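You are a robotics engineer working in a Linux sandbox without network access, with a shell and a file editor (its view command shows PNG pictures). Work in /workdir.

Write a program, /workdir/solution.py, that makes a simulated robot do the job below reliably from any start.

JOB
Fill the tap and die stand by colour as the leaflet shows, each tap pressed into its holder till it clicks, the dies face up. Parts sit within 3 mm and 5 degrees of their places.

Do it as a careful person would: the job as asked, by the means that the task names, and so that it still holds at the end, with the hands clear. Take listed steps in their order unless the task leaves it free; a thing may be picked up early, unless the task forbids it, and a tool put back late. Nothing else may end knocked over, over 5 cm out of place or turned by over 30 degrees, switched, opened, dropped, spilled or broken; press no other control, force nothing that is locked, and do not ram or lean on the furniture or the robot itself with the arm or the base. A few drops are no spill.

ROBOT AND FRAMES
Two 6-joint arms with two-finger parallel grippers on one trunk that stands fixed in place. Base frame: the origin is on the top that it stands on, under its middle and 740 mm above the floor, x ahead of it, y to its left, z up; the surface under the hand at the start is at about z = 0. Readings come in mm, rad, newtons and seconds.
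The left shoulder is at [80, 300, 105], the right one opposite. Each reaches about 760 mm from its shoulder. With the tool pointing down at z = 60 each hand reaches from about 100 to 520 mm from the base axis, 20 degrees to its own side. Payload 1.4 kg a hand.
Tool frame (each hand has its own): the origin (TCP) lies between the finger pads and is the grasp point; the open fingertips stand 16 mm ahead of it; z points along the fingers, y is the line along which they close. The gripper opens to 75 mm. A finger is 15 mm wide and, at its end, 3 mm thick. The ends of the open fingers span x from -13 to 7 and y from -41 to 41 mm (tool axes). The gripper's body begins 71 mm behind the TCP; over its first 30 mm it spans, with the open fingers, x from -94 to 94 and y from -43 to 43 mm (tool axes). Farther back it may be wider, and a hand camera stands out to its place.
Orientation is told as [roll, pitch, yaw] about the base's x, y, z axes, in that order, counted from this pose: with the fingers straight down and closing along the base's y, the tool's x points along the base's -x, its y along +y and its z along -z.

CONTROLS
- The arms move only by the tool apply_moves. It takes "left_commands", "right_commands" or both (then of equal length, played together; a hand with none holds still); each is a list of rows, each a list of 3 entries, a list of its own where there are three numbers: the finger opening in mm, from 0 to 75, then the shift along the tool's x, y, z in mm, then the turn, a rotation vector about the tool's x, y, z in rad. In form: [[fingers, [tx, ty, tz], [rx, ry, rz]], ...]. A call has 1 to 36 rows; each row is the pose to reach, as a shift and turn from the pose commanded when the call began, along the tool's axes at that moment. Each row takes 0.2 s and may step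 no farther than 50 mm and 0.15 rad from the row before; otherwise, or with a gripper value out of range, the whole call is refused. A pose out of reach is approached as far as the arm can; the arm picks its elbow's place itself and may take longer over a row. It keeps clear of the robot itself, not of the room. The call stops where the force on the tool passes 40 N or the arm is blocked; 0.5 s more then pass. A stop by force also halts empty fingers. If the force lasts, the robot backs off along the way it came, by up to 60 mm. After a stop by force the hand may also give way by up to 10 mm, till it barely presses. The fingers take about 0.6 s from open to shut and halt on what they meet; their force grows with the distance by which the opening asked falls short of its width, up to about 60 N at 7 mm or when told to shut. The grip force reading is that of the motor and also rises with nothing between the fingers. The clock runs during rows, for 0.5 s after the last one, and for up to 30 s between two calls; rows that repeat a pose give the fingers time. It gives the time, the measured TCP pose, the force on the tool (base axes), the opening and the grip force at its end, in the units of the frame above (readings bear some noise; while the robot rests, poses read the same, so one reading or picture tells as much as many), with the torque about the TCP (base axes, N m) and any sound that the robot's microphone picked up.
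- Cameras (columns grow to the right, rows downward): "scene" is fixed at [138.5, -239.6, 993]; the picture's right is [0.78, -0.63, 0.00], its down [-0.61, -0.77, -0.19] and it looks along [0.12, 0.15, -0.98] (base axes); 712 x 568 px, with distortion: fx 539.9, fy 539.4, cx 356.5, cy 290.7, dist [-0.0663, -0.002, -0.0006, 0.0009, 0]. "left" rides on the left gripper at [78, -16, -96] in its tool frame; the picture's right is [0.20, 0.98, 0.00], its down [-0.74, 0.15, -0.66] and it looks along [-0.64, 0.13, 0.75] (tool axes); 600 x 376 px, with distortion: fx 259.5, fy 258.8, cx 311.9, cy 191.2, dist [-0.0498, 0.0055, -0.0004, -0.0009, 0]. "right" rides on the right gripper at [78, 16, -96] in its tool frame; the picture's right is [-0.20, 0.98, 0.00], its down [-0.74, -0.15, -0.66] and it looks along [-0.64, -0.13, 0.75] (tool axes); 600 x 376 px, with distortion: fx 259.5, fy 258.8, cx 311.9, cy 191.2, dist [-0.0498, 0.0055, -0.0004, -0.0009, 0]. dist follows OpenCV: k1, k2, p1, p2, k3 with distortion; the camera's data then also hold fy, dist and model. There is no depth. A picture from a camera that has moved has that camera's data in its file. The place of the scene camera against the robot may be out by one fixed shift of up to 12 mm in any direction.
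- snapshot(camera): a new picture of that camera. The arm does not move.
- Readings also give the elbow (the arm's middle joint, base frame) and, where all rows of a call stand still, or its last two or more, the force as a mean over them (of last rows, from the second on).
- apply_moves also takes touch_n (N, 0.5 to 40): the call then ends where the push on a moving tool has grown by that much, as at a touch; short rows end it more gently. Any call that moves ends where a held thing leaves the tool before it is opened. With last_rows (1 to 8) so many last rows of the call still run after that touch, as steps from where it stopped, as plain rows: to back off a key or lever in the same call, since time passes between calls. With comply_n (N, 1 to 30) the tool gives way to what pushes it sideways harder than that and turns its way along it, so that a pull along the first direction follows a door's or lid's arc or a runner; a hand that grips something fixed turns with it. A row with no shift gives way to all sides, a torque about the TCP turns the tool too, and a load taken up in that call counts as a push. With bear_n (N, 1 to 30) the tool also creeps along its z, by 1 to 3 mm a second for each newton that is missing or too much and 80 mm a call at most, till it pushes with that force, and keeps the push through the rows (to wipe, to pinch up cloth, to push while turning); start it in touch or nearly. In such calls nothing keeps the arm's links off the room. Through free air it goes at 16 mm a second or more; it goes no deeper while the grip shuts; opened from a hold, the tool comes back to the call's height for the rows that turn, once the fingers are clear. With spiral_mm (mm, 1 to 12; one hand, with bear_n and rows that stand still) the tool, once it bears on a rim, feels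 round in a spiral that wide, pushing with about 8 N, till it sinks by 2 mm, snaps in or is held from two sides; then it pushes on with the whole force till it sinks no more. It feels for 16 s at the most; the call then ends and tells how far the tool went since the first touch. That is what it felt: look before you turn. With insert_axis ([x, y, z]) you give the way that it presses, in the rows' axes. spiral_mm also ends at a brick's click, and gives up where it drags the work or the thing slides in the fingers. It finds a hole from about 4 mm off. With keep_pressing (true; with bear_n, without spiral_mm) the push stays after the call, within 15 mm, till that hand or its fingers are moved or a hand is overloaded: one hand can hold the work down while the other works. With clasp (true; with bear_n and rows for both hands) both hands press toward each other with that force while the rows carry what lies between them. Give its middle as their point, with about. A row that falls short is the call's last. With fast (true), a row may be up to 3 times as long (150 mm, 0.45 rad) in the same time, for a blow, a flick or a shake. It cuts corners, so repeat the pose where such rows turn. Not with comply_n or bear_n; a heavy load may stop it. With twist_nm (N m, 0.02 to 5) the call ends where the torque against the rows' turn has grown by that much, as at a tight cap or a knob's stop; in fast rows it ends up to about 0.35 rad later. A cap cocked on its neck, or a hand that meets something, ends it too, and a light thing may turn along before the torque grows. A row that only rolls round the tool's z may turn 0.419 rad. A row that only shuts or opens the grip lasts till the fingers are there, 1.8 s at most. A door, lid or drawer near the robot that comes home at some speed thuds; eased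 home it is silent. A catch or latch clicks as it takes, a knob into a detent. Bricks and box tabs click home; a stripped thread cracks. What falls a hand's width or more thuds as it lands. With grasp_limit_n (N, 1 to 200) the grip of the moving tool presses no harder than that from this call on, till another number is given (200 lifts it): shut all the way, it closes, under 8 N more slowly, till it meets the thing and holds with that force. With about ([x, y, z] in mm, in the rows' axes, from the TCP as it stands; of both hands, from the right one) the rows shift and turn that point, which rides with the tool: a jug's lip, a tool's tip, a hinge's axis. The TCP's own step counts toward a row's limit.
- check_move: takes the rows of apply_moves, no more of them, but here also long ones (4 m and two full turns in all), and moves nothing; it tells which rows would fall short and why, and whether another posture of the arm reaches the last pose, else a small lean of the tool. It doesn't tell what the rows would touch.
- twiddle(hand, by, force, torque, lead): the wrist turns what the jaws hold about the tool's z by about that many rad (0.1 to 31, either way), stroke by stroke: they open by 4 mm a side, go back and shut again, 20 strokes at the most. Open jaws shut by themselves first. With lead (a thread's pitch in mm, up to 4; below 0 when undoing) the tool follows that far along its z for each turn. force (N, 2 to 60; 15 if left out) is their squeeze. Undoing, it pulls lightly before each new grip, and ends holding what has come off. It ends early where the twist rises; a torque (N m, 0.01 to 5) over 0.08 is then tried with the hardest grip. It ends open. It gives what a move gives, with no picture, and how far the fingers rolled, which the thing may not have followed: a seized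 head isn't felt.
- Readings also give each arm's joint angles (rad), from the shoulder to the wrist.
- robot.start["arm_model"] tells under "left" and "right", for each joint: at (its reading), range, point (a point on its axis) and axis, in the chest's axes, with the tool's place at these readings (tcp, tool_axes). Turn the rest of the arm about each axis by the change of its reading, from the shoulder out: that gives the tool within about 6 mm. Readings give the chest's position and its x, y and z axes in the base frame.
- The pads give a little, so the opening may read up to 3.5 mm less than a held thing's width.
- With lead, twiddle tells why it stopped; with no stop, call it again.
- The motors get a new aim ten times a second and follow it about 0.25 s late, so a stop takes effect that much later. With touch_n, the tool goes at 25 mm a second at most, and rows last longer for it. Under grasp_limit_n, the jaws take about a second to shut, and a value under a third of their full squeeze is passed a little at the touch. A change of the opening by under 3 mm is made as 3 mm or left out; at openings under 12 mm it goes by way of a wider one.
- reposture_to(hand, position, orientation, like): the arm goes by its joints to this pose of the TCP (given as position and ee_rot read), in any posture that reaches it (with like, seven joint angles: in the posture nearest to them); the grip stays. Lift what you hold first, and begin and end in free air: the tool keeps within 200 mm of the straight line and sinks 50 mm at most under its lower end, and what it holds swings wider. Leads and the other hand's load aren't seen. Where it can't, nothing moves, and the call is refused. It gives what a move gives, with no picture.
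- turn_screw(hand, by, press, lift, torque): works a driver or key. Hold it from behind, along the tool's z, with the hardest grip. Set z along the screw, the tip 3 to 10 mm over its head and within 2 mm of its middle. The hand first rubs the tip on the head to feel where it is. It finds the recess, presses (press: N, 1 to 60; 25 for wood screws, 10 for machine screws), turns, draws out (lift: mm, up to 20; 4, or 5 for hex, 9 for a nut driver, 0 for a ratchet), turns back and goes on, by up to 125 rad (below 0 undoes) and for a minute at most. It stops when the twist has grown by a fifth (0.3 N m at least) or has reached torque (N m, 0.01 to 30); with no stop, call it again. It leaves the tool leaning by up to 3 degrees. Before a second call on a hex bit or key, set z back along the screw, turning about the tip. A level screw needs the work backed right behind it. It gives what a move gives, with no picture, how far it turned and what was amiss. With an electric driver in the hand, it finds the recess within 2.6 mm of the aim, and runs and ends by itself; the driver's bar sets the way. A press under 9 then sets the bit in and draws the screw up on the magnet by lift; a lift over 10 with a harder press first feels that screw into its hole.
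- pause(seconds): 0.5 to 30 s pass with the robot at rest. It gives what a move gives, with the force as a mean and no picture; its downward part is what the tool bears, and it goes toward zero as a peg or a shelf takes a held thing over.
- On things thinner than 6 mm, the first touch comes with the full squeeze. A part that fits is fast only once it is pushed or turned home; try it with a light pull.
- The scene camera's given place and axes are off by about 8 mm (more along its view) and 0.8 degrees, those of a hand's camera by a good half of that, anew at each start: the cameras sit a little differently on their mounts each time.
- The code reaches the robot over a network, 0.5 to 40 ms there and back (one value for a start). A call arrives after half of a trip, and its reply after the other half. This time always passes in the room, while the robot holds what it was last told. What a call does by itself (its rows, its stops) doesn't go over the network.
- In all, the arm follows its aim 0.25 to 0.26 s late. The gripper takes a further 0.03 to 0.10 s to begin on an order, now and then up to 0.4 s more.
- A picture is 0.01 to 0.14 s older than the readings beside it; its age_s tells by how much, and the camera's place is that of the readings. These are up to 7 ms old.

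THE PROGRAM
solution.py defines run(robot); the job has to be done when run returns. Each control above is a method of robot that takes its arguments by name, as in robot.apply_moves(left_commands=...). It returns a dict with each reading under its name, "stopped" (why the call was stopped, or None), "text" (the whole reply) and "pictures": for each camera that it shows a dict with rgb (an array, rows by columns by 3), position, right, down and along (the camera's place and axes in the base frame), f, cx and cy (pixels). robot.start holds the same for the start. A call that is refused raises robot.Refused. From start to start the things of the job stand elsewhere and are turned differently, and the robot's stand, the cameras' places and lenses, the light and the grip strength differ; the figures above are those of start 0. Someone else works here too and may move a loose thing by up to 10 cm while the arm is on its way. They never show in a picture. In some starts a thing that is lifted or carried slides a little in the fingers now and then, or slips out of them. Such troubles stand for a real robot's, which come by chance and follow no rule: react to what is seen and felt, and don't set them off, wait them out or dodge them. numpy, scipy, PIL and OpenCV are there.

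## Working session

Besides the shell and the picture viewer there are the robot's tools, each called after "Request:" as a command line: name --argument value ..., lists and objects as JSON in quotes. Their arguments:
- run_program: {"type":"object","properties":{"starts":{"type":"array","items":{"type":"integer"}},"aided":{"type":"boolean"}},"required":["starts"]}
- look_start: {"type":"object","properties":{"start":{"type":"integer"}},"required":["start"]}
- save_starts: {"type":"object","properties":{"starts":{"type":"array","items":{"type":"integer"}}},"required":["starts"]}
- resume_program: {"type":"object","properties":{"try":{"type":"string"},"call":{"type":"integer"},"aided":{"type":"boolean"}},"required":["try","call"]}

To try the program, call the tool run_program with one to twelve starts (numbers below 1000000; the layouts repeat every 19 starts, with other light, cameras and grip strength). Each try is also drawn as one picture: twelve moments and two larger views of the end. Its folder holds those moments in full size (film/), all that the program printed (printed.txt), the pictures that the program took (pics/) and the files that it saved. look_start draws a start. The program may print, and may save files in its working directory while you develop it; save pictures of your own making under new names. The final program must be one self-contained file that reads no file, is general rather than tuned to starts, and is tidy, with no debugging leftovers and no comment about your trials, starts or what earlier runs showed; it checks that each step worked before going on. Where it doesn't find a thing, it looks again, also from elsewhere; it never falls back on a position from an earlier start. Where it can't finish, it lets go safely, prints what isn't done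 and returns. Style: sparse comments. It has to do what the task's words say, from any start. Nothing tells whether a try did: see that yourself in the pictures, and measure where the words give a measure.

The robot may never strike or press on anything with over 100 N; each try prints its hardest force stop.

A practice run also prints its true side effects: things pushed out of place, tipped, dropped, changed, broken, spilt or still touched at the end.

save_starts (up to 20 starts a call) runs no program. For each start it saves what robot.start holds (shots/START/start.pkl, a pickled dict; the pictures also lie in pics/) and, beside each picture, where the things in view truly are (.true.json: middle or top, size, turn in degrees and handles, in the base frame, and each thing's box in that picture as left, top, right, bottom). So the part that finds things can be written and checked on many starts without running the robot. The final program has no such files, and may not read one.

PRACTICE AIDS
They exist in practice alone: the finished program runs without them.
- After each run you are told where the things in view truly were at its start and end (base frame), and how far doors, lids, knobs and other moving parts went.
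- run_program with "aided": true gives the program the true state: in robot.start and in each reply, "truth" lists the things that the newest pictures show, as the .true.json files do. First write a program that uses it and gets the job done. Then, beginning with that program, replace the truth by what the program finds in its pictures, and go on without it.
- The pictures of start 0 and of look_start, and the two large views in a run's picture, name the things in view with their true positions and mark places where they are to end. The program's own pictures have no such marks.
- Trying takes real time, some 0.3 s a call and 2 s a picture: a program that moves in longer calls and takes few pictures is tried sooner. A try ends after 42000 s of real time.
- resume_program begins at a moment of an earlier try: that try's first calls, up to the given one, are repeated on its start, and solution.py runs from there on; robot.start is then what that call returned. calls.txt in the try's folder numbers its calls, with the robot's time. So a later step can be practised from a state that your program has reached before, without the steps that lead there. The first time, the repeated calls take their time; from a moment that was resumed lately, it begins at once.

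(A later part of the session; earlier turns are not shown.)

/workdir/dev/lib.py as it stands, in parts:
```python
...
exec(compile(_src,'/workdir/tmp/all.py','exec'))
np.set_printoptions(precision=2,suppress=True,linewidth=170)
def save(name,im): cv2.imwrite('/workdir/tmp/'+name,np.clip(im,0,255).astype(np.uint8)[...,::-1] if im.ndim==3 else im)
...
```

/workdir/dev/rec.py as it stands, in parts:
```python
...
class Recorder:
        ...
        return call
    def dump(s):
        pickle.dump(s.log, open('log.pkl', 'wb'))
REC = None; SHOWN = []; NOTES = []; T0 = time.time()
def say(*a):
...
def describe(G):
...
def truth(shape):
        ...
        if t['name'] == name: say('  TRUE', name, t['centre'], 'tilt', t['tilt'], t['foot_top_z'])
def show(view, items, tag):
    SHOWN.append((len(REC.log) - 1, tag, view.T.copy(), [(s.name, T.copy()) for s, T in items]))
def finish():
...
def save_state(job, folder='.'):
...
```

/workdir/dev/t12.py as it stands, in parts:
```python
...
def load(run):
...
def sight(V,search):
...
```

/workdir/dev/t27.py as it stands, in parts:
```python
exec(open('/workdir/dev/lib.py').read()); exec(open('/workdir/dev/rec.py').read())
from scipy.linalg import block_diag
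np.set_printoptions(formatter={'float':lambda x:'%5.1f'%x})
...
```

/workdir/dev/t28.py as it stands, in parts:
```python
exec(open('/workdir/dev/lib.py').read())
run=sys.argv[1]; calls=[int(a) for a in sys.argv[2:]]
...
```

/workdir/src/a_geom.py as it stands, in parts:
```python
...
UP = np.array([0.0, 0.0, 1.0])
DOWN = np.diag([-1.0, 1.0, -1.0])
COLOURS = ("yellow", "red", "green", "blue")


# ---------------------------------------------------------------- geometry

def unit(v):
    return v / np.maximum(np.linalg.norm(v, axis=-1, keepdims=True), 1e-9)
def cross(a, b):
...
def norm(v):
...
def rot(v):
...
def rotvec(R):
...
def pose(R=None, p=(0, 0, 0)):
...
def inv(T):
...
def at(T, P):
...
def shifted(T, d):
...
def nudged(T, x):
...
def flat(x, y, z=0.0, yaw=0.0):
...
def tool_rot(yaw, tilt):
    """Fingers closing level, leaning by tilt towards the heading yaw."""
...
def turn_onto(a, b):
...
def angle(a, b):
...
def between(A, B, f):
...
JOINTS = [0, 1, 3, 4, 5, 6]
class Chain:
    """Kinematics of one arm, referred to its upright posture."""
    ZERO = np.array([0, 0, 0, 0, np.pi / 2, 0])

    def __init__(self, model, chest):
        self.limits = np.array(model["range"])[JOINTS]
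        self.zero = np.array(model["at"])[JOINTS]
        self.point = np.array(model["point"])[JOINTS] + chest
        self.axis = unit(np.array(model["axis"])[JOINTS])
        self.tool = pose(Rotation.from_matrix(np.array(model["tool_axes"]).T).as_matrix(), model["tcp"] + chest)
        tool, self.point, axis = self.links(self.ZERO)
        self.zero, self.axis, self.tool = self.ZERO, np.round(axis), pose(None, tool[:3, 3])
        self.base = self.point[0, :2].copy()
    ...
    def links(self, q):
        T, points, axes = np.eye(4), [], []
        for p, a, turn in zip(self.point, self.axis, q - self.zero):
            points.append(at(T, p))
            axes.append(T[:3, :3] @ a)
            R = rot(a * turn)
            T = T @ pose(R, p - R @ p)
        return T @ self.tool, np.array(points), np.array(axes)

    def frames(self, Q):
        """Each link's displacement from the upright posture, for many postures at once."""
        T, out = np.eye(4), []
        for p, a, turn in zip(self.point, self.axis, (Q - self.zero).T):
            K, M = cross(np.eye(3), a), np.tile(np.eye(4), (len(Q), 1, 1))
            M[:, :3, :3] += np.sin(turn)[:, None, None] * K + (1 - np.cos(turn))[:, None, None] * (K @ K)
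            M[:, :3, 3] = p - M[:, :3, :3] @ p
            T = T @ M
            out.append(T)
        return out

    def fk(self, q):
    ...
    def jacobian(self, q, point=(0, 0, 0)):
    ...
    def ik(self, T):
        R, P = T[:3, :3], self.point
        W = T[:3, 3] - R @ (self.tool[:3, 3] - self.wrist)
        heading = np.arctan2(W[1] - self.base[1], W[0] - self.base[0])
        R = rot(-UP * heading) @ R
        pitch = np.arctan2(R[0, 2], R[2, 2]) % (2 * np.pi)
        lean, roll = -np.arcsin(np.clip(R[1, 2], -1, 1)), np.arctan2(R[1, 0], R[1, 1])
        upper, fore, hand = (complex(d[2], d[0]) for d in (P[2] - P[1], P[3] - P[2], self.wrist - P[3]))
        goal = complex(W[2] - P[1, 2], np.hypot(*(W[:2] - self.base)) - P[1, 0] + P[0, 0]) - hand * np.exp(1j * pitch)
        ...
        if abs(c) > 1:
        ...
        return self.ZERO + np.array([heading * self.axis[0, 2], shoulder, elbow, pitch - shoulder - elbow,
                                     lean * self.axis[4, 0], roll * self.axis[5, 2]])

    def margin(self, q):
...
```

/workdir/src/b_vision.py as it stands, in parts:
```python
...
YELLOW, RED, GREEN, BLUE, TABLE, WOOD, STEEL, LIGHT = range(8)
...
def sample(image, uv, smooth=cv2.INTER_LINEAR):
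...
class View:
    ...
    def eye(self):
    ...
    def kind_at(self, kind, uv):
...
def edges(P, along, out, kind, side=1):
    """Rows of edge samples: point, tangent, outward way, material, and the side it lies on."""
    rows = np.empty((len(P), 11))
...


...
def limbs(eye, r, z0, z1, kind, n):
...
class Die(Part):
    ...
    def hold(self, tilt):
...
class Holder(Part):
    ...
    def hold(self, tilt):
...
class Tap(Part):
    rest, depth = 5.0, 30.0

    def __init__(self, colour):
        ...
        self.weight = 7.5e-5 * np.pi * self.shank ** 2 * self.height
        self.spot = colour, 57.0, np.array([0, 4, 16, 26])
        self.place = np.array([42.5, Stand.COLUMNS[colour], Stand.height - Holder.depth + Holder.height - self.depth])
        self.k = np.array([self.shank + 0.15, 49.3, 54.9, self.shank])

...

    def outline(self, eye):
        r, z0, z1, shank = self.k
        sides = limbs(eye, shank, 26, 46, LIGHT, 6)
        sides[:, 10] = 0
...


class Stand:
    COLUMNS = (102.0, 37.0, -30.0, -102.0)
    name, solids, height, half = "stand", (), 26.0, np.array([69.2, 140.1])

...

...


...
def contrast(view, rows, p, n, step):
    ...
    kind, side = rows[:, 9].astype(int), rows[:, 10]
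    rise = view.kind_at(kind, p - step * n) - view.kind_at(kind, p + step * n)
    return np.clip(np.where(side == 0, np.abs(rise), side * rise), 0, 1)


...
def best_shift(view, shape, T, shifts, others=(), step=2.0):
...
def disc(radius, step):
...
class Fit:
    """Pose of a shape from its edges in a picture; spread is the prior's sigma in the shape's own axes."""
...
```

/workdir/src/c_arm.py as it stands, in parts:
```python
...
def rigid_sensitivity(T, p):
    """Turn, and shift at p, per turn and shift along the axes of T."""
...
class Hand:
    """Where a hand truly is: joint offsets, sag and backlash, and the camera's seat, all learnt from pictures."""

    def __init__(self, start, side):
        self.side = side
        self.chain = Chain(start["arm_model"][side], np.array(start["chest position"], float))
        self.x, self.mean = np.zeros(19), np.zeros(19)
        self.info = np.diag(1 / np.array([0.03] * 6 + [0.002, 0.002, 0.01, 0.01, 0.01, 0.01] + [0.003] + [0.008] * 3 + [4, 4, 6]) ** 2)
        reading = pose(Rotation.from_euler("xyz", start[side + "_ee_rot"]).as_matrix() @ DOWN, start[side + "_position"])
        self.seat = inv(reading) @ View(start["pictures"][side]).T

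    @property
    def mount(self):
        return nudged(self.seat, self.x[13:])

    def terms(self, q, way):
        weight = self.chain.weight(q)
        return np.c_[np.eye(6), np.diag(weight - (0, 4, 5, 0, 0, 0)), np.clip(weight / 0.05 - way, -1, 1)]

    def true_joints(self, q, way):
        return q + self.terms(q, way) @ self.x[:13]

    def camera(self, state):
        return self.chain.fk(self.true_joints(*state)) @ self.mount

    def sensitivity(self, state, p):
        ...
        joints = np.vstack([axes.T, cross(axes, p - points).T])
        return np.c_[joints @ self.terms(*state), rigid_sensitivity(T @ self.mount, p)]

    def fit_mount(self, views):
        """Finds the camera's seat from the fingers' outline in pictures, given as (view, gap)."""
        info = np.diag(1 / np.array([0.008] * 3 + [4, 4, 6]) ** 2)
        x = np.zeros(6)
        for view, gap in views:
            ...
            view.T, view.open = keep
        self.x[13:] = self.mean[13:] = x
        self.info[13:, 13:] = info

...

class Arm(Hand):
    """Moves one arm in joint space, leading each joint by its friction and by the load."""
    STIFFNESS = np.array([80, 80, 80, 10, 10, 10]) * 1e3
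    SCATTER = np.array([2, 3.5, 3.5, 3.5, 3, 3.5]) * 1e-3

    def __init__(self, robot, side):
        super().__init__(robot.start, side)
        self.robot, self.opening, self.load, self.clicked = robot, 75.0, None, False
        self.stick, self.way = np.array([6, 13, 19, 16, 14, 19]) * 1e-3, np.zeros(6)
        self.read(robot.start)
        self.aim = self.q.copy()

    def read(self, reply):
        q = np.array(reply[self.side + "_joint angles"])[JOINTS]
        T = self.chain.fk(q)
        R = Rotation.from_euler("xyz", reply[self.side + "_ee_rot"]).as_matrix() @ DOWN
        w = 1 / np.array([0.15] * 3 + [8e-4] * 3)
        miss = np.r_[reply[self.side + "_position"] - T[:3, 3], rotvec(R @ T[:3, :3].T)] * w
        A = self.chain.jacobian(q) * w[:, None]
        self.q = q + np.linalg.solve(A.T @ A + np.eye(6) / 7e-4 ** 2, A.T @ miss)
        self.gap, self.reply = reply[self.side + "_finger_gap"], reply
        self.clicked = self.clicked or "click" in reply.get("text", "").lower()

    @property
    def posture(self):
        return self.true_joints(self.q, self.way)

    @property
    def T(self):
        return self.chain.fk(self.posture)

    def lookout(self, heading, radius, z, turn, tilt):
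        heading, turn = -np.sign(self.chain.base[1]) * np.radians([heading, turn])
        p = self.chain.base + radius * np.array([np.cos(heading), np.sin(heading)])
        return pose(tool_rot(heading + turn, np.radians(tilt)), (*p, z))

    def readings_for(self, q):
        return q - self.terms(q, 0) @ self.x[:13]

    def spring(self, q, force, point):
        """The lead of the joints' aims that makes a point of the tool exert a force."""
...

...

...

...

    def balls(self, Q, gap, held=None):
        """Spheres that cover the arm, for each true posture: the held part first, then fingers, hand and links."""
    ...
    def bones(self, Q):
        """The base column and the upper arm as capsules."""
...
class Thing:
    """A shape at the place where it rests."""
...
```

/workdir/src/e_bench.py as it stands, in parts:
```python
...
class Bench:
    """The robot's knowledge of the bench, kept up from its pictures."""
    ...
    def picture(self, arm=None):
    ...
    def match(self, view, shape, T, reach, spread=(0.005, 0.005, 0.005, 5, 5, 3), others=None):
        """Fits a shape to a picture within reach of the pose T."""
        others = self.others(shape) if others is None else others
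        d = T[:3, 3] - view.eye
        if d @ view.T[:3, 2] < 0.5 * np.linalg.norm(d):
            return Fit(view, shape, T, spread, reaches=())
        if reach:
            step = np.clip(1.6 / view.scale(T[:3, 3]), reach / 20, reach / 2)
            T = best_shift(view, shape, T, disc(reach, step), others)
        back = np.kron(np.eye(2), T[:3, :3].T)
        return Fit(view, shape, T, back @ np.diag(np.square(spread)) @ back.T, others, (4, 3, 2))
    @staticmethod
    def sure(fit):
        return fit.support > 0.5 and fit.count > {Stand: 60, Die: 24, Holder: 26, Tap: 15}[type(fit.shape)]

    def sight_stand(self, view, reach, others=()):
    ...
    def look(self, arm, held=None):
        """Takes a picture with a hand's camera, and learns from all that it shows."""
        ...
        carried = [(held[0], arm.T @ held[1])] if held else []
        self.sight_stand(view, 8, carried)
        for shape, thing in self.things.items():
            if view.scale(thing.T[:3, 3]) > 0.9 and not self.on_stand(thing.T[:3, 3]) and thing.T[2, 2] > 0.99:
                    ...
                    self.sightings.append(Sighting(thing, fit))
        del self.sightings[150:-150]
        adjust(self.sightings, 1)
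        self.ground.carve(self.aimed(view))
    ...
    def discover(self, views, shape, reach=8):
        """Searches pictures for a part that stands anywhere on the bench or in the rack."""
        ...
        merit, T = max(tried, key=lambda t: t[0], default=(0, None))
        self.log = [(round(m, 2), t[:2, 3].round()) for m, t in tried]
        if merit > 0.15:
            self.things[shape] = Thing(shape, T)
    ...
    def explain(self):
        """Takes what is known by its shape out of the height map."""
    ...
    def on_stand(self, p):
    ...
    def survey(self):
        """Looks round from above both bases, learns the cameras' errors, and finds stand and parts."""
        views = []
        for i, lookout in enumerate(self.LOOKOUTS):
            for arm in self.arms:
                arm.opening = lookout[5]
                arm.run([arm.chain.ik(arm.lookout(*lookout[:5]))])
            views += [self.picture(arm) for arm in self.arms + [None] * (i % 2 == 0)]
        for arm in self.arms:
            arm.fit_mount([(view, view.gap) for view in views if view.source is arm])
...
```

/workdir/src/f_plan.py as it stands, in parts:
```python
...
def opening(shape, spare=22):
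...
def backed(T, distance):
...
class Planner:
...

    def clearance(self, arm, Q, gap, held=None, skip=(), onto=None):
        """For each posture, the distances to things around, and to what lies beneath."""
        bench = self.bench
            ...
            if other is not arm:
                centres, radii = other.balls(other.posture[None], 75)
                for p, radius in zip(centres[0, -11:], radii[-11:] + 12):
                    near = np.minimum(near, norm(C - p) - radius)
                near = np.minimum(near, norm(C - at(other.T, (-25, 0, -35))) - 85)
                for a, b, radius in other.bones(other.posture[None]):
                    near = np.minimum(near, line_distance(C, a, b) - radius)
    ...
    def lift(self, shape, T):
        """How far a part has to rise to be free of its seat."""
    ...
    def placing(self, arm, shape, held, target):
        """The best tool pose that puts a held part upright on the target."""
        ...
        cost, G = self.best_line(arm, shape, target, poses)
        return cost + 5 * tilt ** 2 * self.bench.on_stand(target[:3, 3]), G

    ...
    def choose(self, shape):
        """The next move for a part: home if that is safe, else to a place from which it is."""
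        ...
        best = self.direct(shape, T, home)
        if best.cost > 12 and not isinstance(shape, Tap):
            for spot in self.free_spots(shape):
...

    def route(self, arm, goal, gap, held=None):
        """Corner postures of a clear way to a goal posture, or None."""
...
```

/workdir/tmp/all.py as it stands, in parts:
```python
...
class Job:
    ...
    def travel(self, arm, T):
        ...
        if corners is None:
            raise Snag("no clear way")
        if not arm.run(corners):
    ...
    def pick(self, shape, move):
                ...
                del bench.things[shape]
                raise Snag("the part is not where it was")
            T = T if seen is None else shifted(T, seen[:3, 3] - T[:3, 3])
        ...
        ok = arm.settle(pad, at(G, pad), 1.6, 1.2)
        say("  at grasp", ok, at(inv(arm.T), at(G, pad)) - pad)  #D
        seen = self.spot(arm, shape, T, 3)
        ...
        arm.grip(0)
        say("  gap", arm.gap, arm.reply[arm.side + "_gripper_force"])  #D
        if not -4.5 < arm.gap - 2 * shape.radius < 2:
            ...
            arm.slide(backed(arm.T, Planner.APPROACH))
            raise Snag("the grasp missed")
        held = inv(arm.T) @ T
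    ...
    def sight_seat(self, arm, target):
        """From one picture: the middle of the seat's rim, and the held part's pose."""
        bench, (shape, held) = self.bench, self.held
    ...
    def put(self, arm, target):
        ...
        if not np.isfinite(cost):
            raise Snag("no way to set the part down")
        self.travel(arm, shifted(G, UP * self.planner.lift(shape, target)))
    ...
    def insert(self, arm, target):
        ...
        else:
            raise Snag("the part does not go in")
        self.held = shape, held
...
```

View /workdir/tmp/a.png

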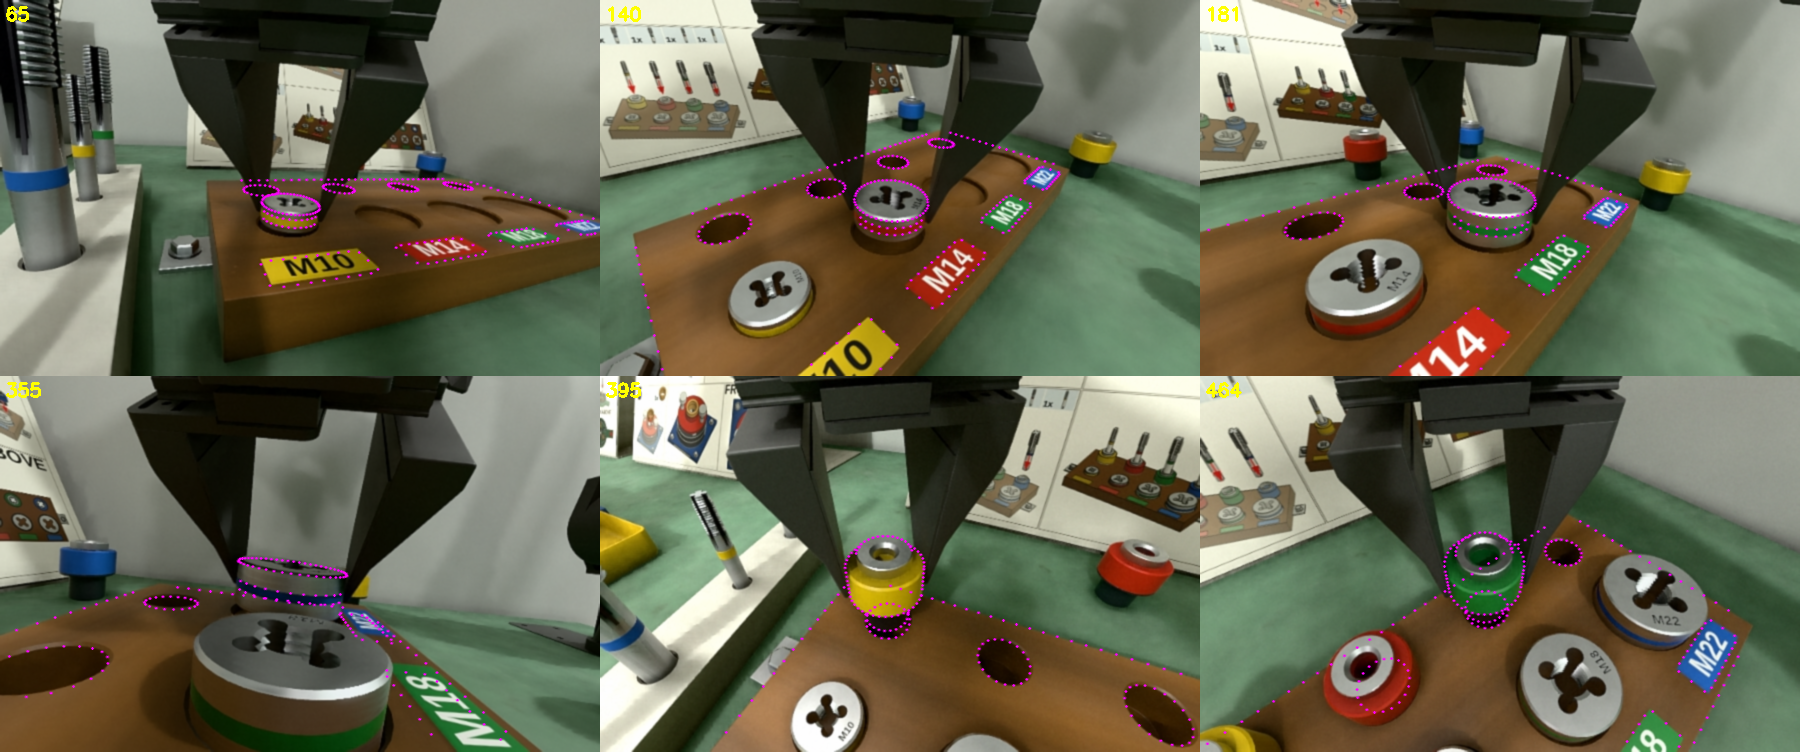

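```bash
cd /workdir && cp -r src tmp/src_v1 && python3 - <<'EOF'
import re
def sub(path,*pairs):
    s=open(path).read()
    for a,b in pairs:
        assert s.count(a)==1,(path,a,s.count(a))
        s=s.replace(a,b)
    open(path,'w').write(s)
sub('src/a_geom.py',
('''    ZERO = np.array([0, 0, 0, 0, np.pi / 2, 0])
''','''    ZERO = np.array([0, 0, 0, 0, np.pi / 2, 0])
    lean = np.eye(4)
'''),
("T, points, axes = np.eye(4), [], []","T, points, axes = self.lean, [], []"),
("T, out = np.eye(4), []","T, out = self.lean, []"),
("        R, P = T[:3, :3], self.point\n","        T = inv(self.lean) @ T\n        R, P = T[:3, :3], self.point\n"),
("lean, roll = -np.arcsin","swing, roll = -np.arcsin"),("lean * self.axis[4, 0]","swing * self.axis[4, 0]"),
('''COLOURS = ("yellow", "red", "green", "blue")
''','''COLOURS = ("yellow", "red", "green", "blue")


class Snag(Exception):
    """A step did not go as planned."""
'''))
sub('src/b_vision.py',
('''    rise = view.kind_at(kind, p - step * n) - view.kind_at(kind, p + step * n)
    return np.clip(np.where(side == 0, np.abs(rise), side * rise), 0, 1)''',
'''    rise = side * (view.kind_at(kind, p - step * n) - view.kind_at(kind, p + step * n))
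    if not side.all():
        rise = np.where(side, rise, 1.5 * norm(np.log((sample(view.rgb, p - step * n) + 8) / (sample(view.rgb, p + step * n) + 8))))
    return np.clip(rise, 0, 1)'''),
('''    """Rows of edge samples: point, tangent, outward way, material, and the side it lies on."""''',
'''    """Rows of edge samples: point, tangent, outward way, material, and the side it lies on (0: any step in colour)."""'''),
("    rest, depth = 5.0, 30.0\n","    rest, depth = 5.0, 28.0\n"),
("        self.k = np.array([self.shank + 0.15, 49.3, 54.9, self.shank])","        self.ring = (47.2, 46.8, 48.2, 48.8)[colour]"),
('''        r, z0, z1, shank = self.k
        sides = limbs(eye, shank, 26, 46, LIGHT, 6)''','''        r, z0, z1 = self.shank + 0.1, self.ring, self.ring + 5.6
        sides = limbs(eye, self.shank, 16, z0, LIGHT, 8)'''),
("self.spot = colour, 57.0,","self.spot = colour, 55.0,"),
('''class Stand:
''','''class Plinth:
    """The stand or the rack, as far as it hides the foot of a part in it."""
    solids, height = [(40, 0, 25)], 27


class Stand:
'''))
sub('src/c_arm.py',
('''    """Where a hand truly is: joint offsets, sag and backlash, and the camera's seat, all learnt from pictures."""''',
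'''    """Where a hand truly is: joint offsets, sag, backlash, the camera's seat and the base's lean, learnt from pictures."""
    SPREAD = np.array([0.03] * 6 + [0.002, 0.002, 0.01, 0.01, 0.01, 0.01] + [0.003] + [0.008] * 3 + [4, 4, 6] + [0.004, 0.007, 0.001, 1.5, 2, 1.5])'''),
('''        self.chain = Chain(start["arm_model"][side], np.array(start["chest position"], float))
        self.x, self.mean = np.zeros(19), np.zeros(19)
        self.info = np.diag(1 / np.array([0.03] * 6 + [0.002, 0.002, 0.01, 0.01, 0.01, 0.01] + [0.003] + [0.008] * 3 + [4, 4, 6]) ** 2)
''','''        self.chain, self.motors = (Chain(start["arm_model"][side], np.array(start["chest position"], float)) for _ in range(2))
        self.mean, self.info = np.zeros(25), np.diag(1 / self.SPREAD ** 2)
        self.mean[[1, 20]] = 0.012, -0.018
        self.x = self.mean.copy()
'''),
('''    @property
    def mount(self):
        return nudged(self.seat, self.x[13:])
''','''    @property
    def x(self):
        return self._x

    @x.setter
    def x(self, x):
        base = flat(*self.chain.base)
        self._x, self.chain.lean = x, nudged(base, x[19:]) @ inv(base)

    @property
    def mount(self):
        return nudged(self.seat, self.x[13:19])
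'''),
("rigid_sensitivity(T @ self.mount, p)]","rigid_sensitivity(T @ self.mount, p), rigid_sensitivity(flat(*self.chain.base), p)]"),
('''        info = np.diag(1 / np.array([0.008] * 3 + [4, 4, 6]) ** 2)
        x = np.zeros(6)''','''        info, x = np.diag(1 / self.SPREAD[13:19] ** 2), np.zeros(6)'''),
('''        self.x[13:] = self.mean[13:] = x
        self.info[13:, 13:] = info''','''        self.x[13:19] = self.mean[13:19] = x
        self.info[13:19, 13:19] = info'''))
s=open('src/c_arm.py').read()
a=s.index("class Arm(Hand):"); b=s.index("    def balls(self, Q, gap")
s=s[:a]+'''class Arm(Hand):
    """Moves one arm in joint space, leading each joint by its friction and by the load."""
    STIFFNESS = np.array([80, 80, 80, 10, 10, 10]) * 1e3
    FRICTION = np.array([6, 13, 17, 14, 12, 17]) * 1e-3
    BREAKAWAY = np.array([13, 33, 26, 25, 20, 18]) * 1e-3
    SCATTER = np.array([2.5, 4, 4.5, 2, 1.5, 2]) * 1e-3

    def __init__(self, robot, side):
        super().__init__(robot.start, side)
        self.robot, self.opening, self.load, self.clicked = robot, 75.0, None, False
        self.stick, self.kick = self.FRICTION.copy(), np.tile(self.BREAKAWAY, (2, 1))
        self.way, self.doubt = np.zeros(6), np.ones(6)
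        self.read(robot.start)
        self.aim = self.q.copy()

    def read(self, reply):
        q = np.array(reply[self.side + "_joint angles"])[JOINTS]
        T = self.motors.fk(q)
        R = Rotation.from_euler("xyz", reply[self.side + "_ee_rot"]).as_matrix() @ DOWN
        w = 1 / np.array([0.15] * 3 + [8e-4] * 3)
        miss = np.r_[reply[self.side + "_position"] - T[:3, 3], rotvec(R @ T[:3, :3].T)] * w
        A = self.motors.jacobian(q) * w[:, None]
        self.q = q + np.linalg.solve(A.T @ A + np.eye(6) / 7e-4 ** 2, A.T @ miss)
        self.gap, self.reply = reply[self.side + "_finger_gap"], reply
        self.clicked = self.clicked or "click" in reply.get("text", "").lower()
        remark(reply)  #D

    @property
    def posture(self):
        return self.true_joints(self.q, self.way)

    @property
    def T(self):
        return self.chain.fk(self.posture)

    def lookout(self, heading, radius, z, turn, tilt):
        heading, turn = -np.sign(self.chain.base[1]) * np.radians([heading, turn])
        p = self.chain.base + radius * np.array([np.cos(heading), np.sin(heading)])
        return pose(tool_rot(heading + turn, np.radians(tilt)), (*p, z))

    @property
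    def parking(self):
        return self.lookout(-5, 190, 185, 0, 10)

    def readings_for(self, q):
        return q - self.terms(q, 0) @ self.x[:13]

    def spring(self, q, force, point):
        """The lead of the joints' aims that makes a point of the tool exert a force."""
        return self.chain.jacobian(q, point)[:3].T @ force / self.STIFFNESS

    def sag(self, q):
        return 0 if self.load is None else self.spring(q, UP * self.load[0], self.load[1])

    def send(self, aims):
        limits = self.motors.limits
        aims = np.clip(aims, limits[:, 0] + 0.002, limits[:, 1] - 0.002)
        poses = [self.motors.fk(self.aim)]
        for T in map(self.motors.fk, aims):
            last = poses[-1]
            n = int(max(norm(T[:3, 3] - last[:3, 3]) / 48, norm(rotvec(T[:3, :3] @ last[:3, :3].T)) / 0.14)) + 1
            poses += [between(last, T, (i + 1) / n) for i in range(n)]
        for i in range(0, len(poses) - 1, 36):
            steps = [inv(poses[i]) @ T for T in poses[i + 1:i + 37]]
            rows = [[self.opening, D[:3, 3].tolist(), rotvec(D[:3, :3]).tolist()] for D in steps]
            self.read(self.robot.apply_moves(**{self.side + "_commands": rows}))
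            if self.reply["stopped"] or "out of reach" in self.reply["text"]:
                self.aim, self.doubt = self.q + self.sag(self.q), np.ones(6)
                raise Snag("the arm was stopped")
        self.aim = aims[-1]

    def follow(self, path, free=True):
        """Leads the joints along a path of readings; in free air, what they then lack corrects the leads."""
        last = turn = self.q
        way, rub, aims = np.zeros(6), np.zeros(6), []
        for q in path:
            moving, sign = np.abs(q - last) > 3e-4, np.sign(q - last)
            turn = np.where(moving & (sign * way < 0), last, turn)
            way, rub = np.where(moving, sign, way), np.where(moving, sign * self.stick, rub)
            last = np.where(moving, q, last)
            aims.append(last + rub + self.sag(q))
        self.send(aims + aims[-1:])
        moved = (self.q - turn) * way > 4e-3
        self.way = np.where(moved, way, self.way)
        if free:
            surplus = (self.aim - self.q - self.sag(self.q) - way * self.stick) * moved
            self.aim = self.aim - (0.3 + 0.55 * self.doubt) * surplus
            self.stick = np.clip(self.stick + 0.1 * np.clip(surplus * way, -0.01, 0.01), 0.5 * self.FRICTION, 1.7 * self.FRICTION)
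            self.doubt = np.where(moved, 0.55 * self.doubt, self.doubt)

    def run(self, corners):
        """Goes through true postures along straight lines in joint space, easing into each."""
        last, path = self.q, []
        for q in map(self.readings_for, corners):
            length = max(np.abs(q - last).max() / 0.11, norm(self.chain.fk(last)[:3, 3] - self.chain.fk(q)[:3, 3]) / 32)
            f = np.linspace(0, 1, int(length * 1.25) + 3)[1:]
            path += [last + (q - last) * x for x in 0.5 * f + 0.5 * np.sin(f * np.pi / 2)]
            last = q
        self.follow(path)

    def slide(self, T, step=12.0, free=True):
        """Goes to a true pose along a straight line, as far as it is within reach."""
        A = self.T
        n = int(max(norm(A[:3, 3] - T[:3, 3]) / step, norm(rotvec(A[:3, :3] @ T[:3, :3].T)) / 0.08)) + 1
        path = list(itertools.takewhile(lambda q: q is not None, (self.chain.ik(between(A, T, f)) for f in np.linspace(0, 1, n + 1))))
        if len(path) > 1:
            self.follow([self.q + self.readings_for(q) - self.readings_for(path[0]) for q in path[1:]], free)

    def pulse(self, step):
        """Brief pulls move joints by less than the jump with which they break loose under a steady one."""
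        q, way = self.q, np.sign(step)
        rest, index = q + self.sag(q), ((way > 0).astype(int), np.arange(6))
        self.send([rest + way * self.kick[index] + step / 0.8, rest + step])
        gone = (self.q - q) * way
        lack = np.abs(step) - gone + 0.004 * (gone < 0.25 * np.abs(step))
        self.kick[index] += 0.7 * np.abs(way) * np.clip(lack, -0.01, 0.01)
        self.kick = np.clip(self.kick, 0.3 * self.BREAKAWAY, 2.2 * self.BREAKAWAY)
        self.way = np.where(gone > 2e-3, way, self.way)

    def settle(self, point, goal, sideways, upward, along=UP, tries=5):
        """Brings a point of the tool near a goal, moving as few joints as will do; errors are measured across `along`."""
        W = np.array([[1, 0, -along[0] / along[2]], [0, 1, -along[1] / along[2]], [0, 0, sideways / upward]])
        for _ in range(tries):
            miss, J = W @ (goal - at(self.T, point)), W @ self.chain.jacobian(self.posture, point)[:3]
            if max(norm(miss[:2]), abs(miss[2])) < sideways:
                break
            choices = []
            for joints in (list(c) for n in (1, 2, 3) for c in itertools.combinations(range(5), n)):
                A, step = J[:, joints], np.zeros(6)
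                step[joints] = np.linalg.solve(A.T @ A + np.eye(len(joints)) * 30 ** 2, A.T @ miss)
                scatter = ((A * self.SCATTER[joints]) ** 2).sum()
                choices.append((norm(miss - J @ step) ** 2 + norm(30 * step) ** 2 + 0.5 * scatter, step))
            step = min(choices, key=lambda c: c[0])[1]
            q = self.q  #D
            if np.abs(step).max() > 0.025:
                self.follow([self.q + step])
            else:
                self.pulse(step)
            say("    pulse", miss, step * 1e3, (self.q - q) * 1e3)  #D

    def descent(self, point):
        """The way a point of the tool goes when the shoulder alone moves, per millimetre of height."""
        way = self.chain.jacobian(self.posture, point)[:3, 1]
        return way / way[2]

    def dip(self, point, z):
        """Lowers a point of the tool to a height by the shoulder alone; what it meets is touched lightly."""
        lever = self.chain.jacobian(self.posture, point)[2, 1]
        self.follow([self.q + np.eye(6)[1] * (z - at(self.T, point)[2]) / lever], free=False)

    def press(self, point, first, last):
        """Changes a downward push at a point of the tool smoothly between two forces."""
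        forces = np.linspace(first, last, int(abs(last - first) / 3.5) + 2)[1:]
        self.send([self.q + self.spring(self.q, -UP * force, point) for force in np.r_[forces, last]])

    def grip(self, opening):
        self.opening = float(np.clip(opening, 0, 75))
        self.send([self.aim] * 2)

'''+s[b:]
open('src/c_arm.py','w').write(s)

sub('src/e_bench.py',
('''        d = T[:3, 3] - view.eye
        if d @ view.T[:3, 2] < 0.5 * np.linalg.norm(d):
            return Fit(view, shape, T, spread, reaches=())
''','''        d = T[:3, 3] - view.eye
        if isinstance(shape, Part):
            if d @ view.T[:3, 2] < 0.5 * norm(d):
                return Fit(view, shape, T, spread, reaches=())
            if T[2, 2] > 0.9 and (isinstance(shape, Tap) or self.on_stand(T[:3, 3])):
                others = others + [(Plinth, flat(*T[:2, 3]))]
'''),
('''    def sure(fit):
        return fit.support > 0.5 and fit.count > {Stand: 60, Die: 24, Holder: 26, Tap: 15}[type(fit.shape)]
''','''    def sure(fit):
        return fit.support > 0.5 and fit.count > {Stand: 60, Die: 24, Holder: 26, Tap: 15}[type(fit.shape)] * (0.4 if fit.support > 0.85 else 1)
'''),
('''        self.sight_stand(view, 8, carried)
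''','''        self.sightings = [s for s in self.sightings if s.source is not arm or np.abs(s.state[0] - arm.q).max() > 0.07]
        self.sight_stand(view, 6, carried)
'''),
("        del self.sightings[150:-150]\n",""),
("        self.log = [(round(m, 2), t[:2, 3].round()) for m, t in tried]\n","        self.log = [(round(m, 2), t[:2, 3].round()) for m, t in tried]  #D\n"),
('''        for i, lookout in enumerate(self.LOOKOUTS):
            for arm in self.arms:
                arm.opening = lookout[5]
                arm.run([arm.chain.ik(arm.lookout(*lookout[:5]))])
            views += [self.picture(arm) for arm in self.arms + [None] * (i % 2 == 0)]
''','''        for arm in self.arms[::-1]:
            for i, lookout in enumerate(self.LOOKOUTS):
                arm.opening = lookout[5]
                arm.run([arm.chain.ik(arm.lookout(*lookout[:5]))])
                views += [self.picture(source) for source in [arm] + [None] * (i in (2, 5, 8))]
'''))
sub('src/f_plan.py',
("def clearance(self, arm, Q, gap, held=None, skip=(), onto=None):\n        \"\"\"For each posture, the distances to things around, and to what lies beneath.\"\"\"",
 "def clearance(self, arm, Q, gap, held=None, skip=(), onto=None):\n        \"\"\"For each posture, the distances to things around and to what lies beneath; at a grasp, the other arm is parked.\"\"\""),
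('''                centres, radii = other.balls(other.posture[None], 75)
''','''                q = other.chain.ik(other.parking) if onto else other.posture
                centres, radii = other.balls(q[None], 75)
'''),
("at(other.T, (-25, 0, -35))","at(other.chain.fk(q), (-25, 0, -35))"),
("other.bones(other.posture[None])","other.bones(q[None])"),
("return cost + 5 * tilt ** 2 * self","return cost + 14 * tilt ** 2 * self"),
("if best.cost > 12 and not","if best.cost > 9 and not"),
('''    def route(self, arm, goal, gap, held=None):''','''    def vantages(self, arm, point, slopes, distances, turns=(0, 20, -20, 45, -45)):
        """Clear tool poses from which an arm's camera sees a point."""
        d = point[:2] - arm.chain.base
        for distance, slope, turn in itertools.product(distances, np.radians(slopes), np.radians(turns)):
            heading = np.arctan2(d[1], d[0]) + turn
            R, ray = tool_rot(heading, 1.2 - slope), rot(UP * heading) @ (np.cos(slope), 0, -np.sin(slope))
            T = pose(R, point - distance * ray - R @ arm.mount[:3, 3])
            q = arm.chain.ik(T)
            if arm.chain.margin(q) > 0.1 and np.min(self.clearance(arm, q[None], 75)) > 22:
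                yield T

    def route(self, arm, goal, gap, held=None):'''))
EOF
cat > src/g_job.py <<'EOF'


# ---------------------------------------------------------------- the job

class Job:
    def __init__(self, robot):
        self.bench = Bench(robot)
        self.planner = Planner(self.bench)
        self.arm = self.held = self.witness = None
        self.done = set()

    def other(self, arm):
        return self.bench.arms[arm is self.bench.arms[0]]

    def travel(self, arm, T):
        goal = arm.chain.ik(T)
        corners = None if goal is None else self.planner.route(arm, goal, arm.gap, self.held if arm is self.arm else None)
        if corners is None:
            raise Snag("no clear way")
        arm.run(corners)

    def park(self, arm):
        if norm(arm.parking[:3, 3] - arm.T[:3, 3]) > 30:
            self.travel(arm, arm.parking)

    def visit(self, arm, poses):
        """Takes an empty hand to the first of some poses that it can get to."""
        for T in itertools.islice(poses, 3):
            corners = self.planner.route(arm, arm.chain.ik(T), 75)
            if corners is not None:
                arm.opening = 75
                arm.run(corners)
                return True
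        return False

    # ------------------------------------------------------------ seeing

    def spot(self, arm, shape, reach):
        """Where a hand's camera sees a part that should be at its known place."""
        bench = self.bench
        view, T = bench.look(arm), bench.things[shape].T
        fit = bench.match(view, shape, T, reach, (0.005, 0.005, 0.005, 4, 4, 0.6 if isinstance(shape, Tap) else 2))
        say("  spot", round(fit.support, 2), round(fit.count), fit.T[:3, 3] - T[:3, 3])  #D
        show(view, [(shape, fit.T)], "spot")  #D
        if not bench.sure(fit):
            return None
        if norm(fit.T[:2, 3] - T[:2, 3]) > 5:
            bench.things[shape] = Thing(shape, shifted(T, (fit.T[:3, 3] - T[:3, 3]) * (1, 1, 0)))
        return shifted(T, fit.T[:3, 3] - T[:3, 3])

    def search(self, shape, near):
        """Looks for a part round the place where it was last, then over the whole bench."""
        bench, views = self.bench, []
        bench.things.pop(shape, None)
        arms = sorted(bench.arms, key=lambda arm: norm(near[:2] - arm.chain.base))
        stops = [(arm, self.planner.vantages(arm, near * (1, 1, 0), (65, 55, 45), (270, 330))) for arm in arms]
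        stops += [(arm, [arm.lookout(*lookout[:5])]) for arm in arms for lookout in bench.LOOKOUTS]
        for i, (arm, poses) in enumerate(stops):
            self.park(self.other(arm))
            if self.visit(arm, poses):
                views += [bench.look(arm)] + ([bench.picture()] if i % 4 == 1 else [])
                if bench.discover(views[-5:], shape):
                    say("  found", bench.things[shape].T[:3, 3], bench.log)  #D
                    return
        raise Snag("the part is nowhere to be seen")

    def in_hand(self, view):
        """The held part's pose; it can only shift and turn in the plane of the pads."""
        arm, (shape, held) = self.arm, self.held
        pad = shape.hold(0)[0]
        G = arm.T @ pose(None, pad)

        def fit(T, shift, turn):
            S = np.kron(np.eye(2), T[:3, :3].T) @ rigid_sensitivity(G, T[:3, 3])
            return Fit(view, shape, T, S @ np.diag(np.square([0.01, turn, 0.01, shift, 0.5, shift])) @ S.T, (), (4, 3, 2))

        best = stayed = fit(arm.T @ held, 0.8, 0.012)
        if stayed.support < 0.85:
            for turn in (0, 0.12, -0.12, 0.25, -0.25, 0.4, -0.4):
                T = G @ pose(rot([0, turn, 0])) @ inv(G) @ arm.T @ held
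                slid = fit(best_shift(view, shape, T, disc(12, 1.0)[:, [0, 2, 1]] @ G[:3, :3].T), 3, 0.08)
                if slid.count > best.count + 0.2 * stayed.count * (best is stayed) and self.bench.sure(slid):
                    best = slid
        D = inv(arm.T) @ best.T  #D
        say("  in hand" if best is stayed else "  SLID", round(best.support, 2), round(best.count), D[:3, 3] - held[:3, 3], rotvec(D[:3, :3] @ held[:3, :3].T) * 1e3)  #D
        if best is not stayed:
            self.held = shape, inv(arm.T) @ best.T
        return inv(arm.T) @ best.T if self.bench.sure(best) else held

    def sight_seat(self):
        """From one picture: the middle of the seat's rim, and the held part's pose."""
        bench, arm, shape = self.bench, self.arm, self.held[0]
        view = bench.look(arm, self.held)
        held = self.in_hand(view)
        carried = [(shape, arm.T @ held)]
        fit = bench.match(view, bench.stand.shape, bench.stand.T, 0, [0.005] * 3 + [2, 2, 1.5], bench.others(None) + carried)
        stand = fit.T if fit.support > 0.6 and fit.count > 15 else bench.stand.T
        rim = at(stand, shape.place + UP * shape.depth)
        items = [(bench.stand.shape, stand)]  #D
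        say("  stand", round(fit.support, 2), round(fit.count), rim - at(bench.stand.T, shape.place + UP * shape.depth))  #D
        if isinstance(shape, Tap):
            holder = bench.shapes[4 + shape.colour]
            seat = stand @ flat(*holder.place)
            fit = bench.match(view, holder, seat, 0, (0.01, 0.01, 0.01, 0.8, 0.8, 0.4), bench.others(holder) + carried)
            say("  holder", round(fit.support, 2), round(fit.count), at(fit.T, UP * holder.height) - rim)  #D
            seat = fit.T if bench.sure(fit) else seat
            items.append((holder, seat))  #D
            rim = at(seat, UP * holder.height)
            if self.witness:
                held = self.second_sight(holder, seat, held, view.eye)
        show(view, [(shape, arm.T @ held)] + items, "seat")  #D
        compare(shape, arm.T @ held, rim)  #D
        return rim, held

    def second_sight(self, holder, seat, held, eye):
        """The other hand's camera tells what the carrying hand's cannot: how far away the tap is from it."""
        bench, shape, T = self.bench, self.held[0], self.arm.T @ held
        view = bench.picture(self.witness)
        fit = bench.match(view, holder, seat, 6, (0.003, 0.003, 0.003, 3, 3, 2), bench.others(holder) + [(shape, T)])
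        say("  witness holder", round(fit.support, 2), round(fit.count), fit.T[:3, 3] - seat[:3, 3])  #D
        if not bench.sure(fit):
            return held
        view.T = shifted(view.T, seat[:3, 3] - fit.T[:3, 3])
        ring = UP * shape.ring
        ray, across = unit(at(T, ring) - eye), self.arm.T[:3, 1]
        axes = T[:3, :3].T @ np.c_[ray, across]
        S = np.c_[np.r_[0, 0, 0, 3 * axes[:, 0]], 0.02 * np.r_[axes[:, 1], cross(ring, axes[:, 1])]]
        start = best_shift(view, shape, T, np.linspace(-7, 7, 15)[:, None] * ray, bench.others(shape))
        fit = Fit(view, shape, start, S @ S.T + np.diag(np.square([0.002] * 3 + [0.1, 0.1, 0.6])), bench.others(shape), (3, 2, 2))
        say("  witness tap", round(fit.support, 2), round(fit.count), fit.T[:3, 3] - T[:3, 3])  #D
        show(view, [(shape, fit.T), (holder, seat)], "witness")  #D
        if fit.support < 0.5 or fit.count < 10:
            return held
        shift = ray * ((at(fit.T, ring) - at(T, ring)) @ ray)
        return inv(self.arm.T) @ shifted(fit.T, at(T, ring) + shift - at(fit.T, ring))

    def seated(self, view, shape):
        """Whether a picture shows a part in its place; None where it cannot tell."""
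        bench = self.bench
        fit = bench.match(view, bench.stand.shape, bench.stand.T, 0, [0.005] * 3 + [2, 2, 1.5])
        home = (fit.T if fit.support > 0.6 and fit.count > 15 else bench.stand.T) @ flat(*shape.place)
        lean = 0.05 if isinstance(shape, Die) else 0.015
        fit = bench.match(view, shape, home, 3, (lean, lean, 0.005, 1.5, 1.5, 1.5))
        miss, tilt = fit.T[:3, 3] - home[:3, 3], angle(fit.T[:3, 2], home[:3, 2])
        say("  seated?", round(fit.support, 2), round(fit.count), round(fit.shown, 2), miss, round(tilt, 1))  #D
        show(view, [(shape, fit.T)], "seated")  #D
        if fit.shown < 0.3:
            return None
        return bool(fit.support > 0.45 and norm(miss[:2]) < 3 and abs(miss[2]) < 3 and tilt < 3.2)

    # ------------------------------------------------------------ handling

    def pick(self, shape, move):
        bench, arm = self.bench, move.arm
        self.park(self.other(arm))
        arm.opening = opening(shape)
        self.travel(arm, backed(move.grasp, Planner.APPROACH))
        T = self.spot(arm, shape, 20)
        if T is None:
            self.search(shape, bench.things[shape].T[:3, 3])
        if T is None or norm((move.grasp @ move.held - T)[:2, 3]) > 8:
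            raise Snag("the part is not where it was")
        pad = shape.hold(0)[0]
        for back in (14, 0):
            G = T @ inv(move.held)
            arm.slide(backed(G, back))
            if not back:
                arm.settle(pad, at(G, pad), 1.6, 1.3)
                say("  at grasp", at(inv(arm.T), at(G, pad)) - pad)  #D
            seen = self.spot(arm, shape, 6)
            T = T if seen is None else seen
        arm.grip(0)
        say("  gap", arm.gap, arm.reply[arm.side + "_gripper_force"])  #D
        if not -4.5 < arm.gap - 2 * shape.radius < 2:
            arm.grip(opening(shape))
            arm.slide(backed(arm.T, Planner.APPROACH))
            raise Snag("the grasp missed")
        held = inv(arm.T) @ T
        point = at(inv(held), pad) * UP
        R = turn_onto(held[:3, 2], held[:3, 2] * (1, 0, 1)) @ held[:3, :3]
        self.arm, self.held = arm, (shape, pose(R, at(held, point) * (1, 0, 1) - R @ point))
        del bench.things[shape]
        self.done.discard(shape)
        view = bench.look(arm, self.held)
        self.held = shape, self.in_hand(view)
        show(view, [(shape, arm.T @ self.held[1])], "gripped")  #D
        arm.load = shape.weight, at(self.held[1], UP * shape.height / 2)
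        arm.doubt = np.maximum(arm.doubt, 0.4)
        arm.slide(shifted(arm.T, UP * self.planner.lift(shape, T)), 8)

    def holding(self):
        return self.held is not None and self.arm.gap > 2 * self.held[0].solids[0][0] - 6

    def put(self, target):
        bench, arm, (shape, held) = self.bench, self.arm, self.held
        cost, G = self.planner.placing(arm, shape, held, target)
        if not np.isfinite(cost):
            raise Snag("no way to set the part down")
        self.travel(arm, shifted(G, UP * self.planner.lift(shape, target)))
        if bench.on_stand(target[:3, 3]):
            self.insert()
        else:
            foot = held[:3, 3]
            arm.slide(shifted(G, UP * 5))
            for z in (-2, -6):
                arm.dip(foot, z)
            target = flat(*at(arm.T, foot)[:2])
        self.let_go(target)

    def let_go(self, T):
        arm, shape = self.arm, self.held[0]
        self.held = self.witness = arm.load = None
        arm.follow([arm.q], free=False)
        arm.grip(opening(shape))
        arm.doubt = np.maximum(arm.doubt, 0.4)
        self.bench.things[shape] = Thing(shape, T)
        arm.slide(backed(arm.T, Planner.APPROACH))

    def upright(self, held, p):
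        """The tool's pose, turned as little as need be, that holds the part upright with its foot at p."""
        R = turn_onto(self.arm.T[:3, :3] @ held[:3, 2], UP) @ self.arm.T[:3, :3]
        return pose(R, p - R @ held[:3, 3])

    def align(self, offset):
        """Brings the part's foot just over its seat, by sight."""
        arm = self.arm
        for turn in range(6):
            rim, held = self.sight_seat()
            foot = held[:3, 3]
            along = arm.descent(foot)
            goal = rim + offset + 4.5 * along
            miss, tilt = goal - at(arm.T, foot), angle((arm.T @ held)[:3, 2], UP)
            aside = norm(miss - along * miss[2])
            say("  miss", miss - along * miss[2], miss[2], "tilt", round(tilt, 1))  #D
            if turn == 5 or aside < 0.6 + 0.12 * turn and abs(miss[2]) < 3.5 and tilt < 2.5:
                return rim, held
            if norm(miss) > 6 or tilt > 2:
                arm.slide(self.upright(held, goal + UP))
            arm.settle(foot, goal, 0.5, 2.5, along)

    def insert(self):
        arm, shape = self.arm, self.held[0]
        if isinstance(shape, Tap):
            other, own = self.other(arm), unit((arm.T @ arm.mount)[:2, 2])
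            poses = self.planner.vantages(other, self.bench.home(shape)[:3, 3] + UP * 45, (38, 48), (230, 290, 360, 450))
            if self.visit(other, (T for T in poses if abs(unit((T @ other.mount)[:2, 2]) @ own) < 0.8)):
                self.witness = other
        ahead = unit((arm.T @ arm.mount)[:3, 2] * (1, 1, 0))
        for forward, sideways in ((0, 0), (0, 0), (-1.5, 0), (1.5, 0), (0, 1.5), (0, -1.5), (-3, 0), (3, 0)):
            rim, held = self.align(forward * ahead + sideways * cross(UP, ahead))
            foot = held[:3, 3]
            if self.enter(rim, foot):
                break
            arm.follow([arm.q], free=False)
            arm.slide(shifted(arm.T, UP * (rim[2] + 7 - at(arm.T, foot)[2])))
        else:
            raise Snag("the part does not go in")
        if isinstance(shape, Die):
            return
        for depth in (12, 19, 24, 24):
            arm.slide(self.upright(held, rim - UP * depth), 4, free=False)
            say("  sink", depth, at(arm.T, foot) - rim, "lag", (arm.aim - arm.q) * 1e3, arm.reply[arm.side + "_force"], arm.clicked)  #D
            if depth > 20 and at(arm.T, foot)[2] < rim[2] - 17:
                break
        if isinstance(shape, Tap):
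            self.click(rim, foot)

    def enter(self, rim, foot):
        """Lowers the part, and tells whether it went past the rim."""
        arm, shape = self.arm, self.held[0]
        enough = 2.4 if isinstance(shape, Die) else 4.5
        for z in (-5, -9, -12):
            arm.dip(foot, rim[2] + z)
            say("  lower", z, at(arm.T, foot) - rim, "lag", (arm.aim - arm.q) * 1e3, arm.reply[arm.side + "_force"])  #D
            if z < -5 and at(arm.T, foot)[2] < rim[2] - enough:
                return True
        if not isinstance(shape, Die):
            arm.press(foot, 0, 7)
            say("  nudge", at(arm.T, foot) - rim)  #D
        self.sight_seat()  #D
        return at(arm.T, foot)[2] < rim[2] - enough - 1

    def click(self, rim, foot):
        arm, force = self.arm, 0
        arm.clicked = False
        for more in (10, 16, 22, 27, 32, 36):
            arm.press(foot, force, more)
            force = more
            say("  press", force, at(arm.T, foot) - rim, "tilt", round(angle((arm.T @ self.held[1])[:3, 2], UP), 1), arm.reply[arm.side + "_force"], arm.clicked)  #D
            truth(self.held[0])  #D
            if arm.clicked:
                break
        arm.press(foot, force, 0)

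    def fill(self, shape):
        bench = self.bench
        for attempt in range(4):
            try:
                if shape not in bench.things:
                    self.search(shape, bench.stand.T[:3, 3])
                bench.explain()
                move = self.planner.choose(shape)
                if move is None:
                    return
                say(shape.name, move.arm.side, describe(move.grasp), round(move.cost, 1), move.target[:3, 3])  #D
                self.pick(shape, move)
                self.put(move.target)
                truth(shape)  #D
                if bench.on_stand(move.target[:3, 3]):
                    self.seated(bench.look(move.arm), shape)
                    self.done.add(shape)
                    return
            except Snag as snag:
                say("SNAG", snag)  #D
                if self.held:
                    raise
EOF
python3 - <<'EOF'
s=open('/workdir/dev/rec.py').read()
s=s.replace("def show(","""def remark(r):
    ex = [l for l in r.get('text', '').split('\\n') if not l.startswith(('left_', 'right_', 'chest', 'clock')) and 'joints allow' not in l and l.strip()]
    if REC and len(REC.log) > 1 and (ex or r.get('stopped')): say('REMARK', r.get('stopped'), ex)
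def compare(shape, T, rim):
    tr = {t['name']: t for t in REC.log[-1][2].get('truth') or []}
    c, k = shape.name.split()
    if k == 'tap' and c + ' ringed tap' in tr and c + ' tap holder' in tr:
        say('  ERR', np.array(tr[c + ' ringed tap']['centre']) - tr[c + ' tap holder']['centre'] - UP * 23 - (at(T, UP * shape.height / 2) - rim))
    name = c + {'die': ' banded die', 'holder': ' tap holder'}.get(k, '')
    if name in tr: say('  ERR', np.array(tr[name]['centre']) - at(T, UP * shape.height / 2), 'rim', rim)
def show(""")
s=s.replace("    def dump(s):\n        pickle.dump(s.log, open('log.pkl', 'wb'))","    def dump(s):\n        pickle.dump(s.log, open('log.pkl', 'wb'))")
open('/workdir/dev/rec.py','w').write(s)
l=open('/workdir/dev/lib.py').read()
l=l.replace("np.set_printoptions(precision=2","exec(open('/workdir/dev/rec.py').read())\nnp.set_printoptions(precision=2",1)
open('/workdir/dev/lib.py','w').write(l)
EOF
cat > dev/e9.py <<'EOF'


def run(robot):
    global REC
    REC = Recorder(robot)
    try:
        job = Job(REC); job.bench.survey()
        for s in job.bench.shapes[:1] + job.bench.shapes[4:]:
            save_state(job); job.fill(s)
    except Exception: say(traceback.format_exc())
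    finish()
EOF
dev/mk.sh dev/rec.py dev/e9.py; grep -n "first" src/e_bench.py; sed -n '/def survey/,$p' src/e_bench.py
```

```text
1780 solution.py
119:            if not self.sight_stand(view, min(reach, 25)) and view.first:
120:                self.sightings.append(Sighting(self.stand, view.first))
173:            view.first = fit if fit and self.sure(fit) else None
174:        fits = [view.first for view in views if view.first]
    def survey(self):
        """Looks round from above both bases, learns the cameras' errors, and finds stand and parts."""
        views = []
        for arm in self.arms[::-1]:
            for i, lookout in enumerate(self.LOOKOUTS):
                arm.opening = lookout[5]
                arm.run([arm.chain.ik(arm.lookout(*lookout[:5]))])
                views += [self.picture(source) for source in [arm] + [None] * (i in (2, 5, 8))]
        for arm in self.arms:
            arm.fit_mount([(view, view.gap) for view in views if view.source is arm])
        stand = Stand()
        for view in views:
            fit = find_stand(self.aimed(view), stand)
            view.first = fit if fit and self.sure(fit) else None
        fits = [view.first for view in views if view.first]
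        if not fits:
            return False
        middle = min(fits, key=lambda f: sum(np.linalg.norm(f.T[:3, 3] - g.T[:3, 3]) for g in fits)).T
        self.stand = Thing(stand, flat(*middle[:2, 3], 0, np.arctan2(middle[1, 0], middle[0, 0])))
        adjust([Sighting(self.stand, fit) for fit in fits if np.linalg.norm(fit.T[:3, 3] - middle[:3, 3]) < 90])
        self.calibrate(views, 12)
        trusted = [view for view in views if view.source is not self.arms[1]]
        self.chart(trusted)
        for shape in self.shapes:
            self.discover(trusted[::2], shape)
        self.calibrate(views, 35)
        self.calibrate(views, 10)
        self.chart(views)
        for shape in self.shapes:
            self.things.pop(shape, None)
            self.discover(views, shape)
        self.calibrate(views, 6)
        self.chart(views)
        self.explain()
        self.views = views  #D
        return True
```

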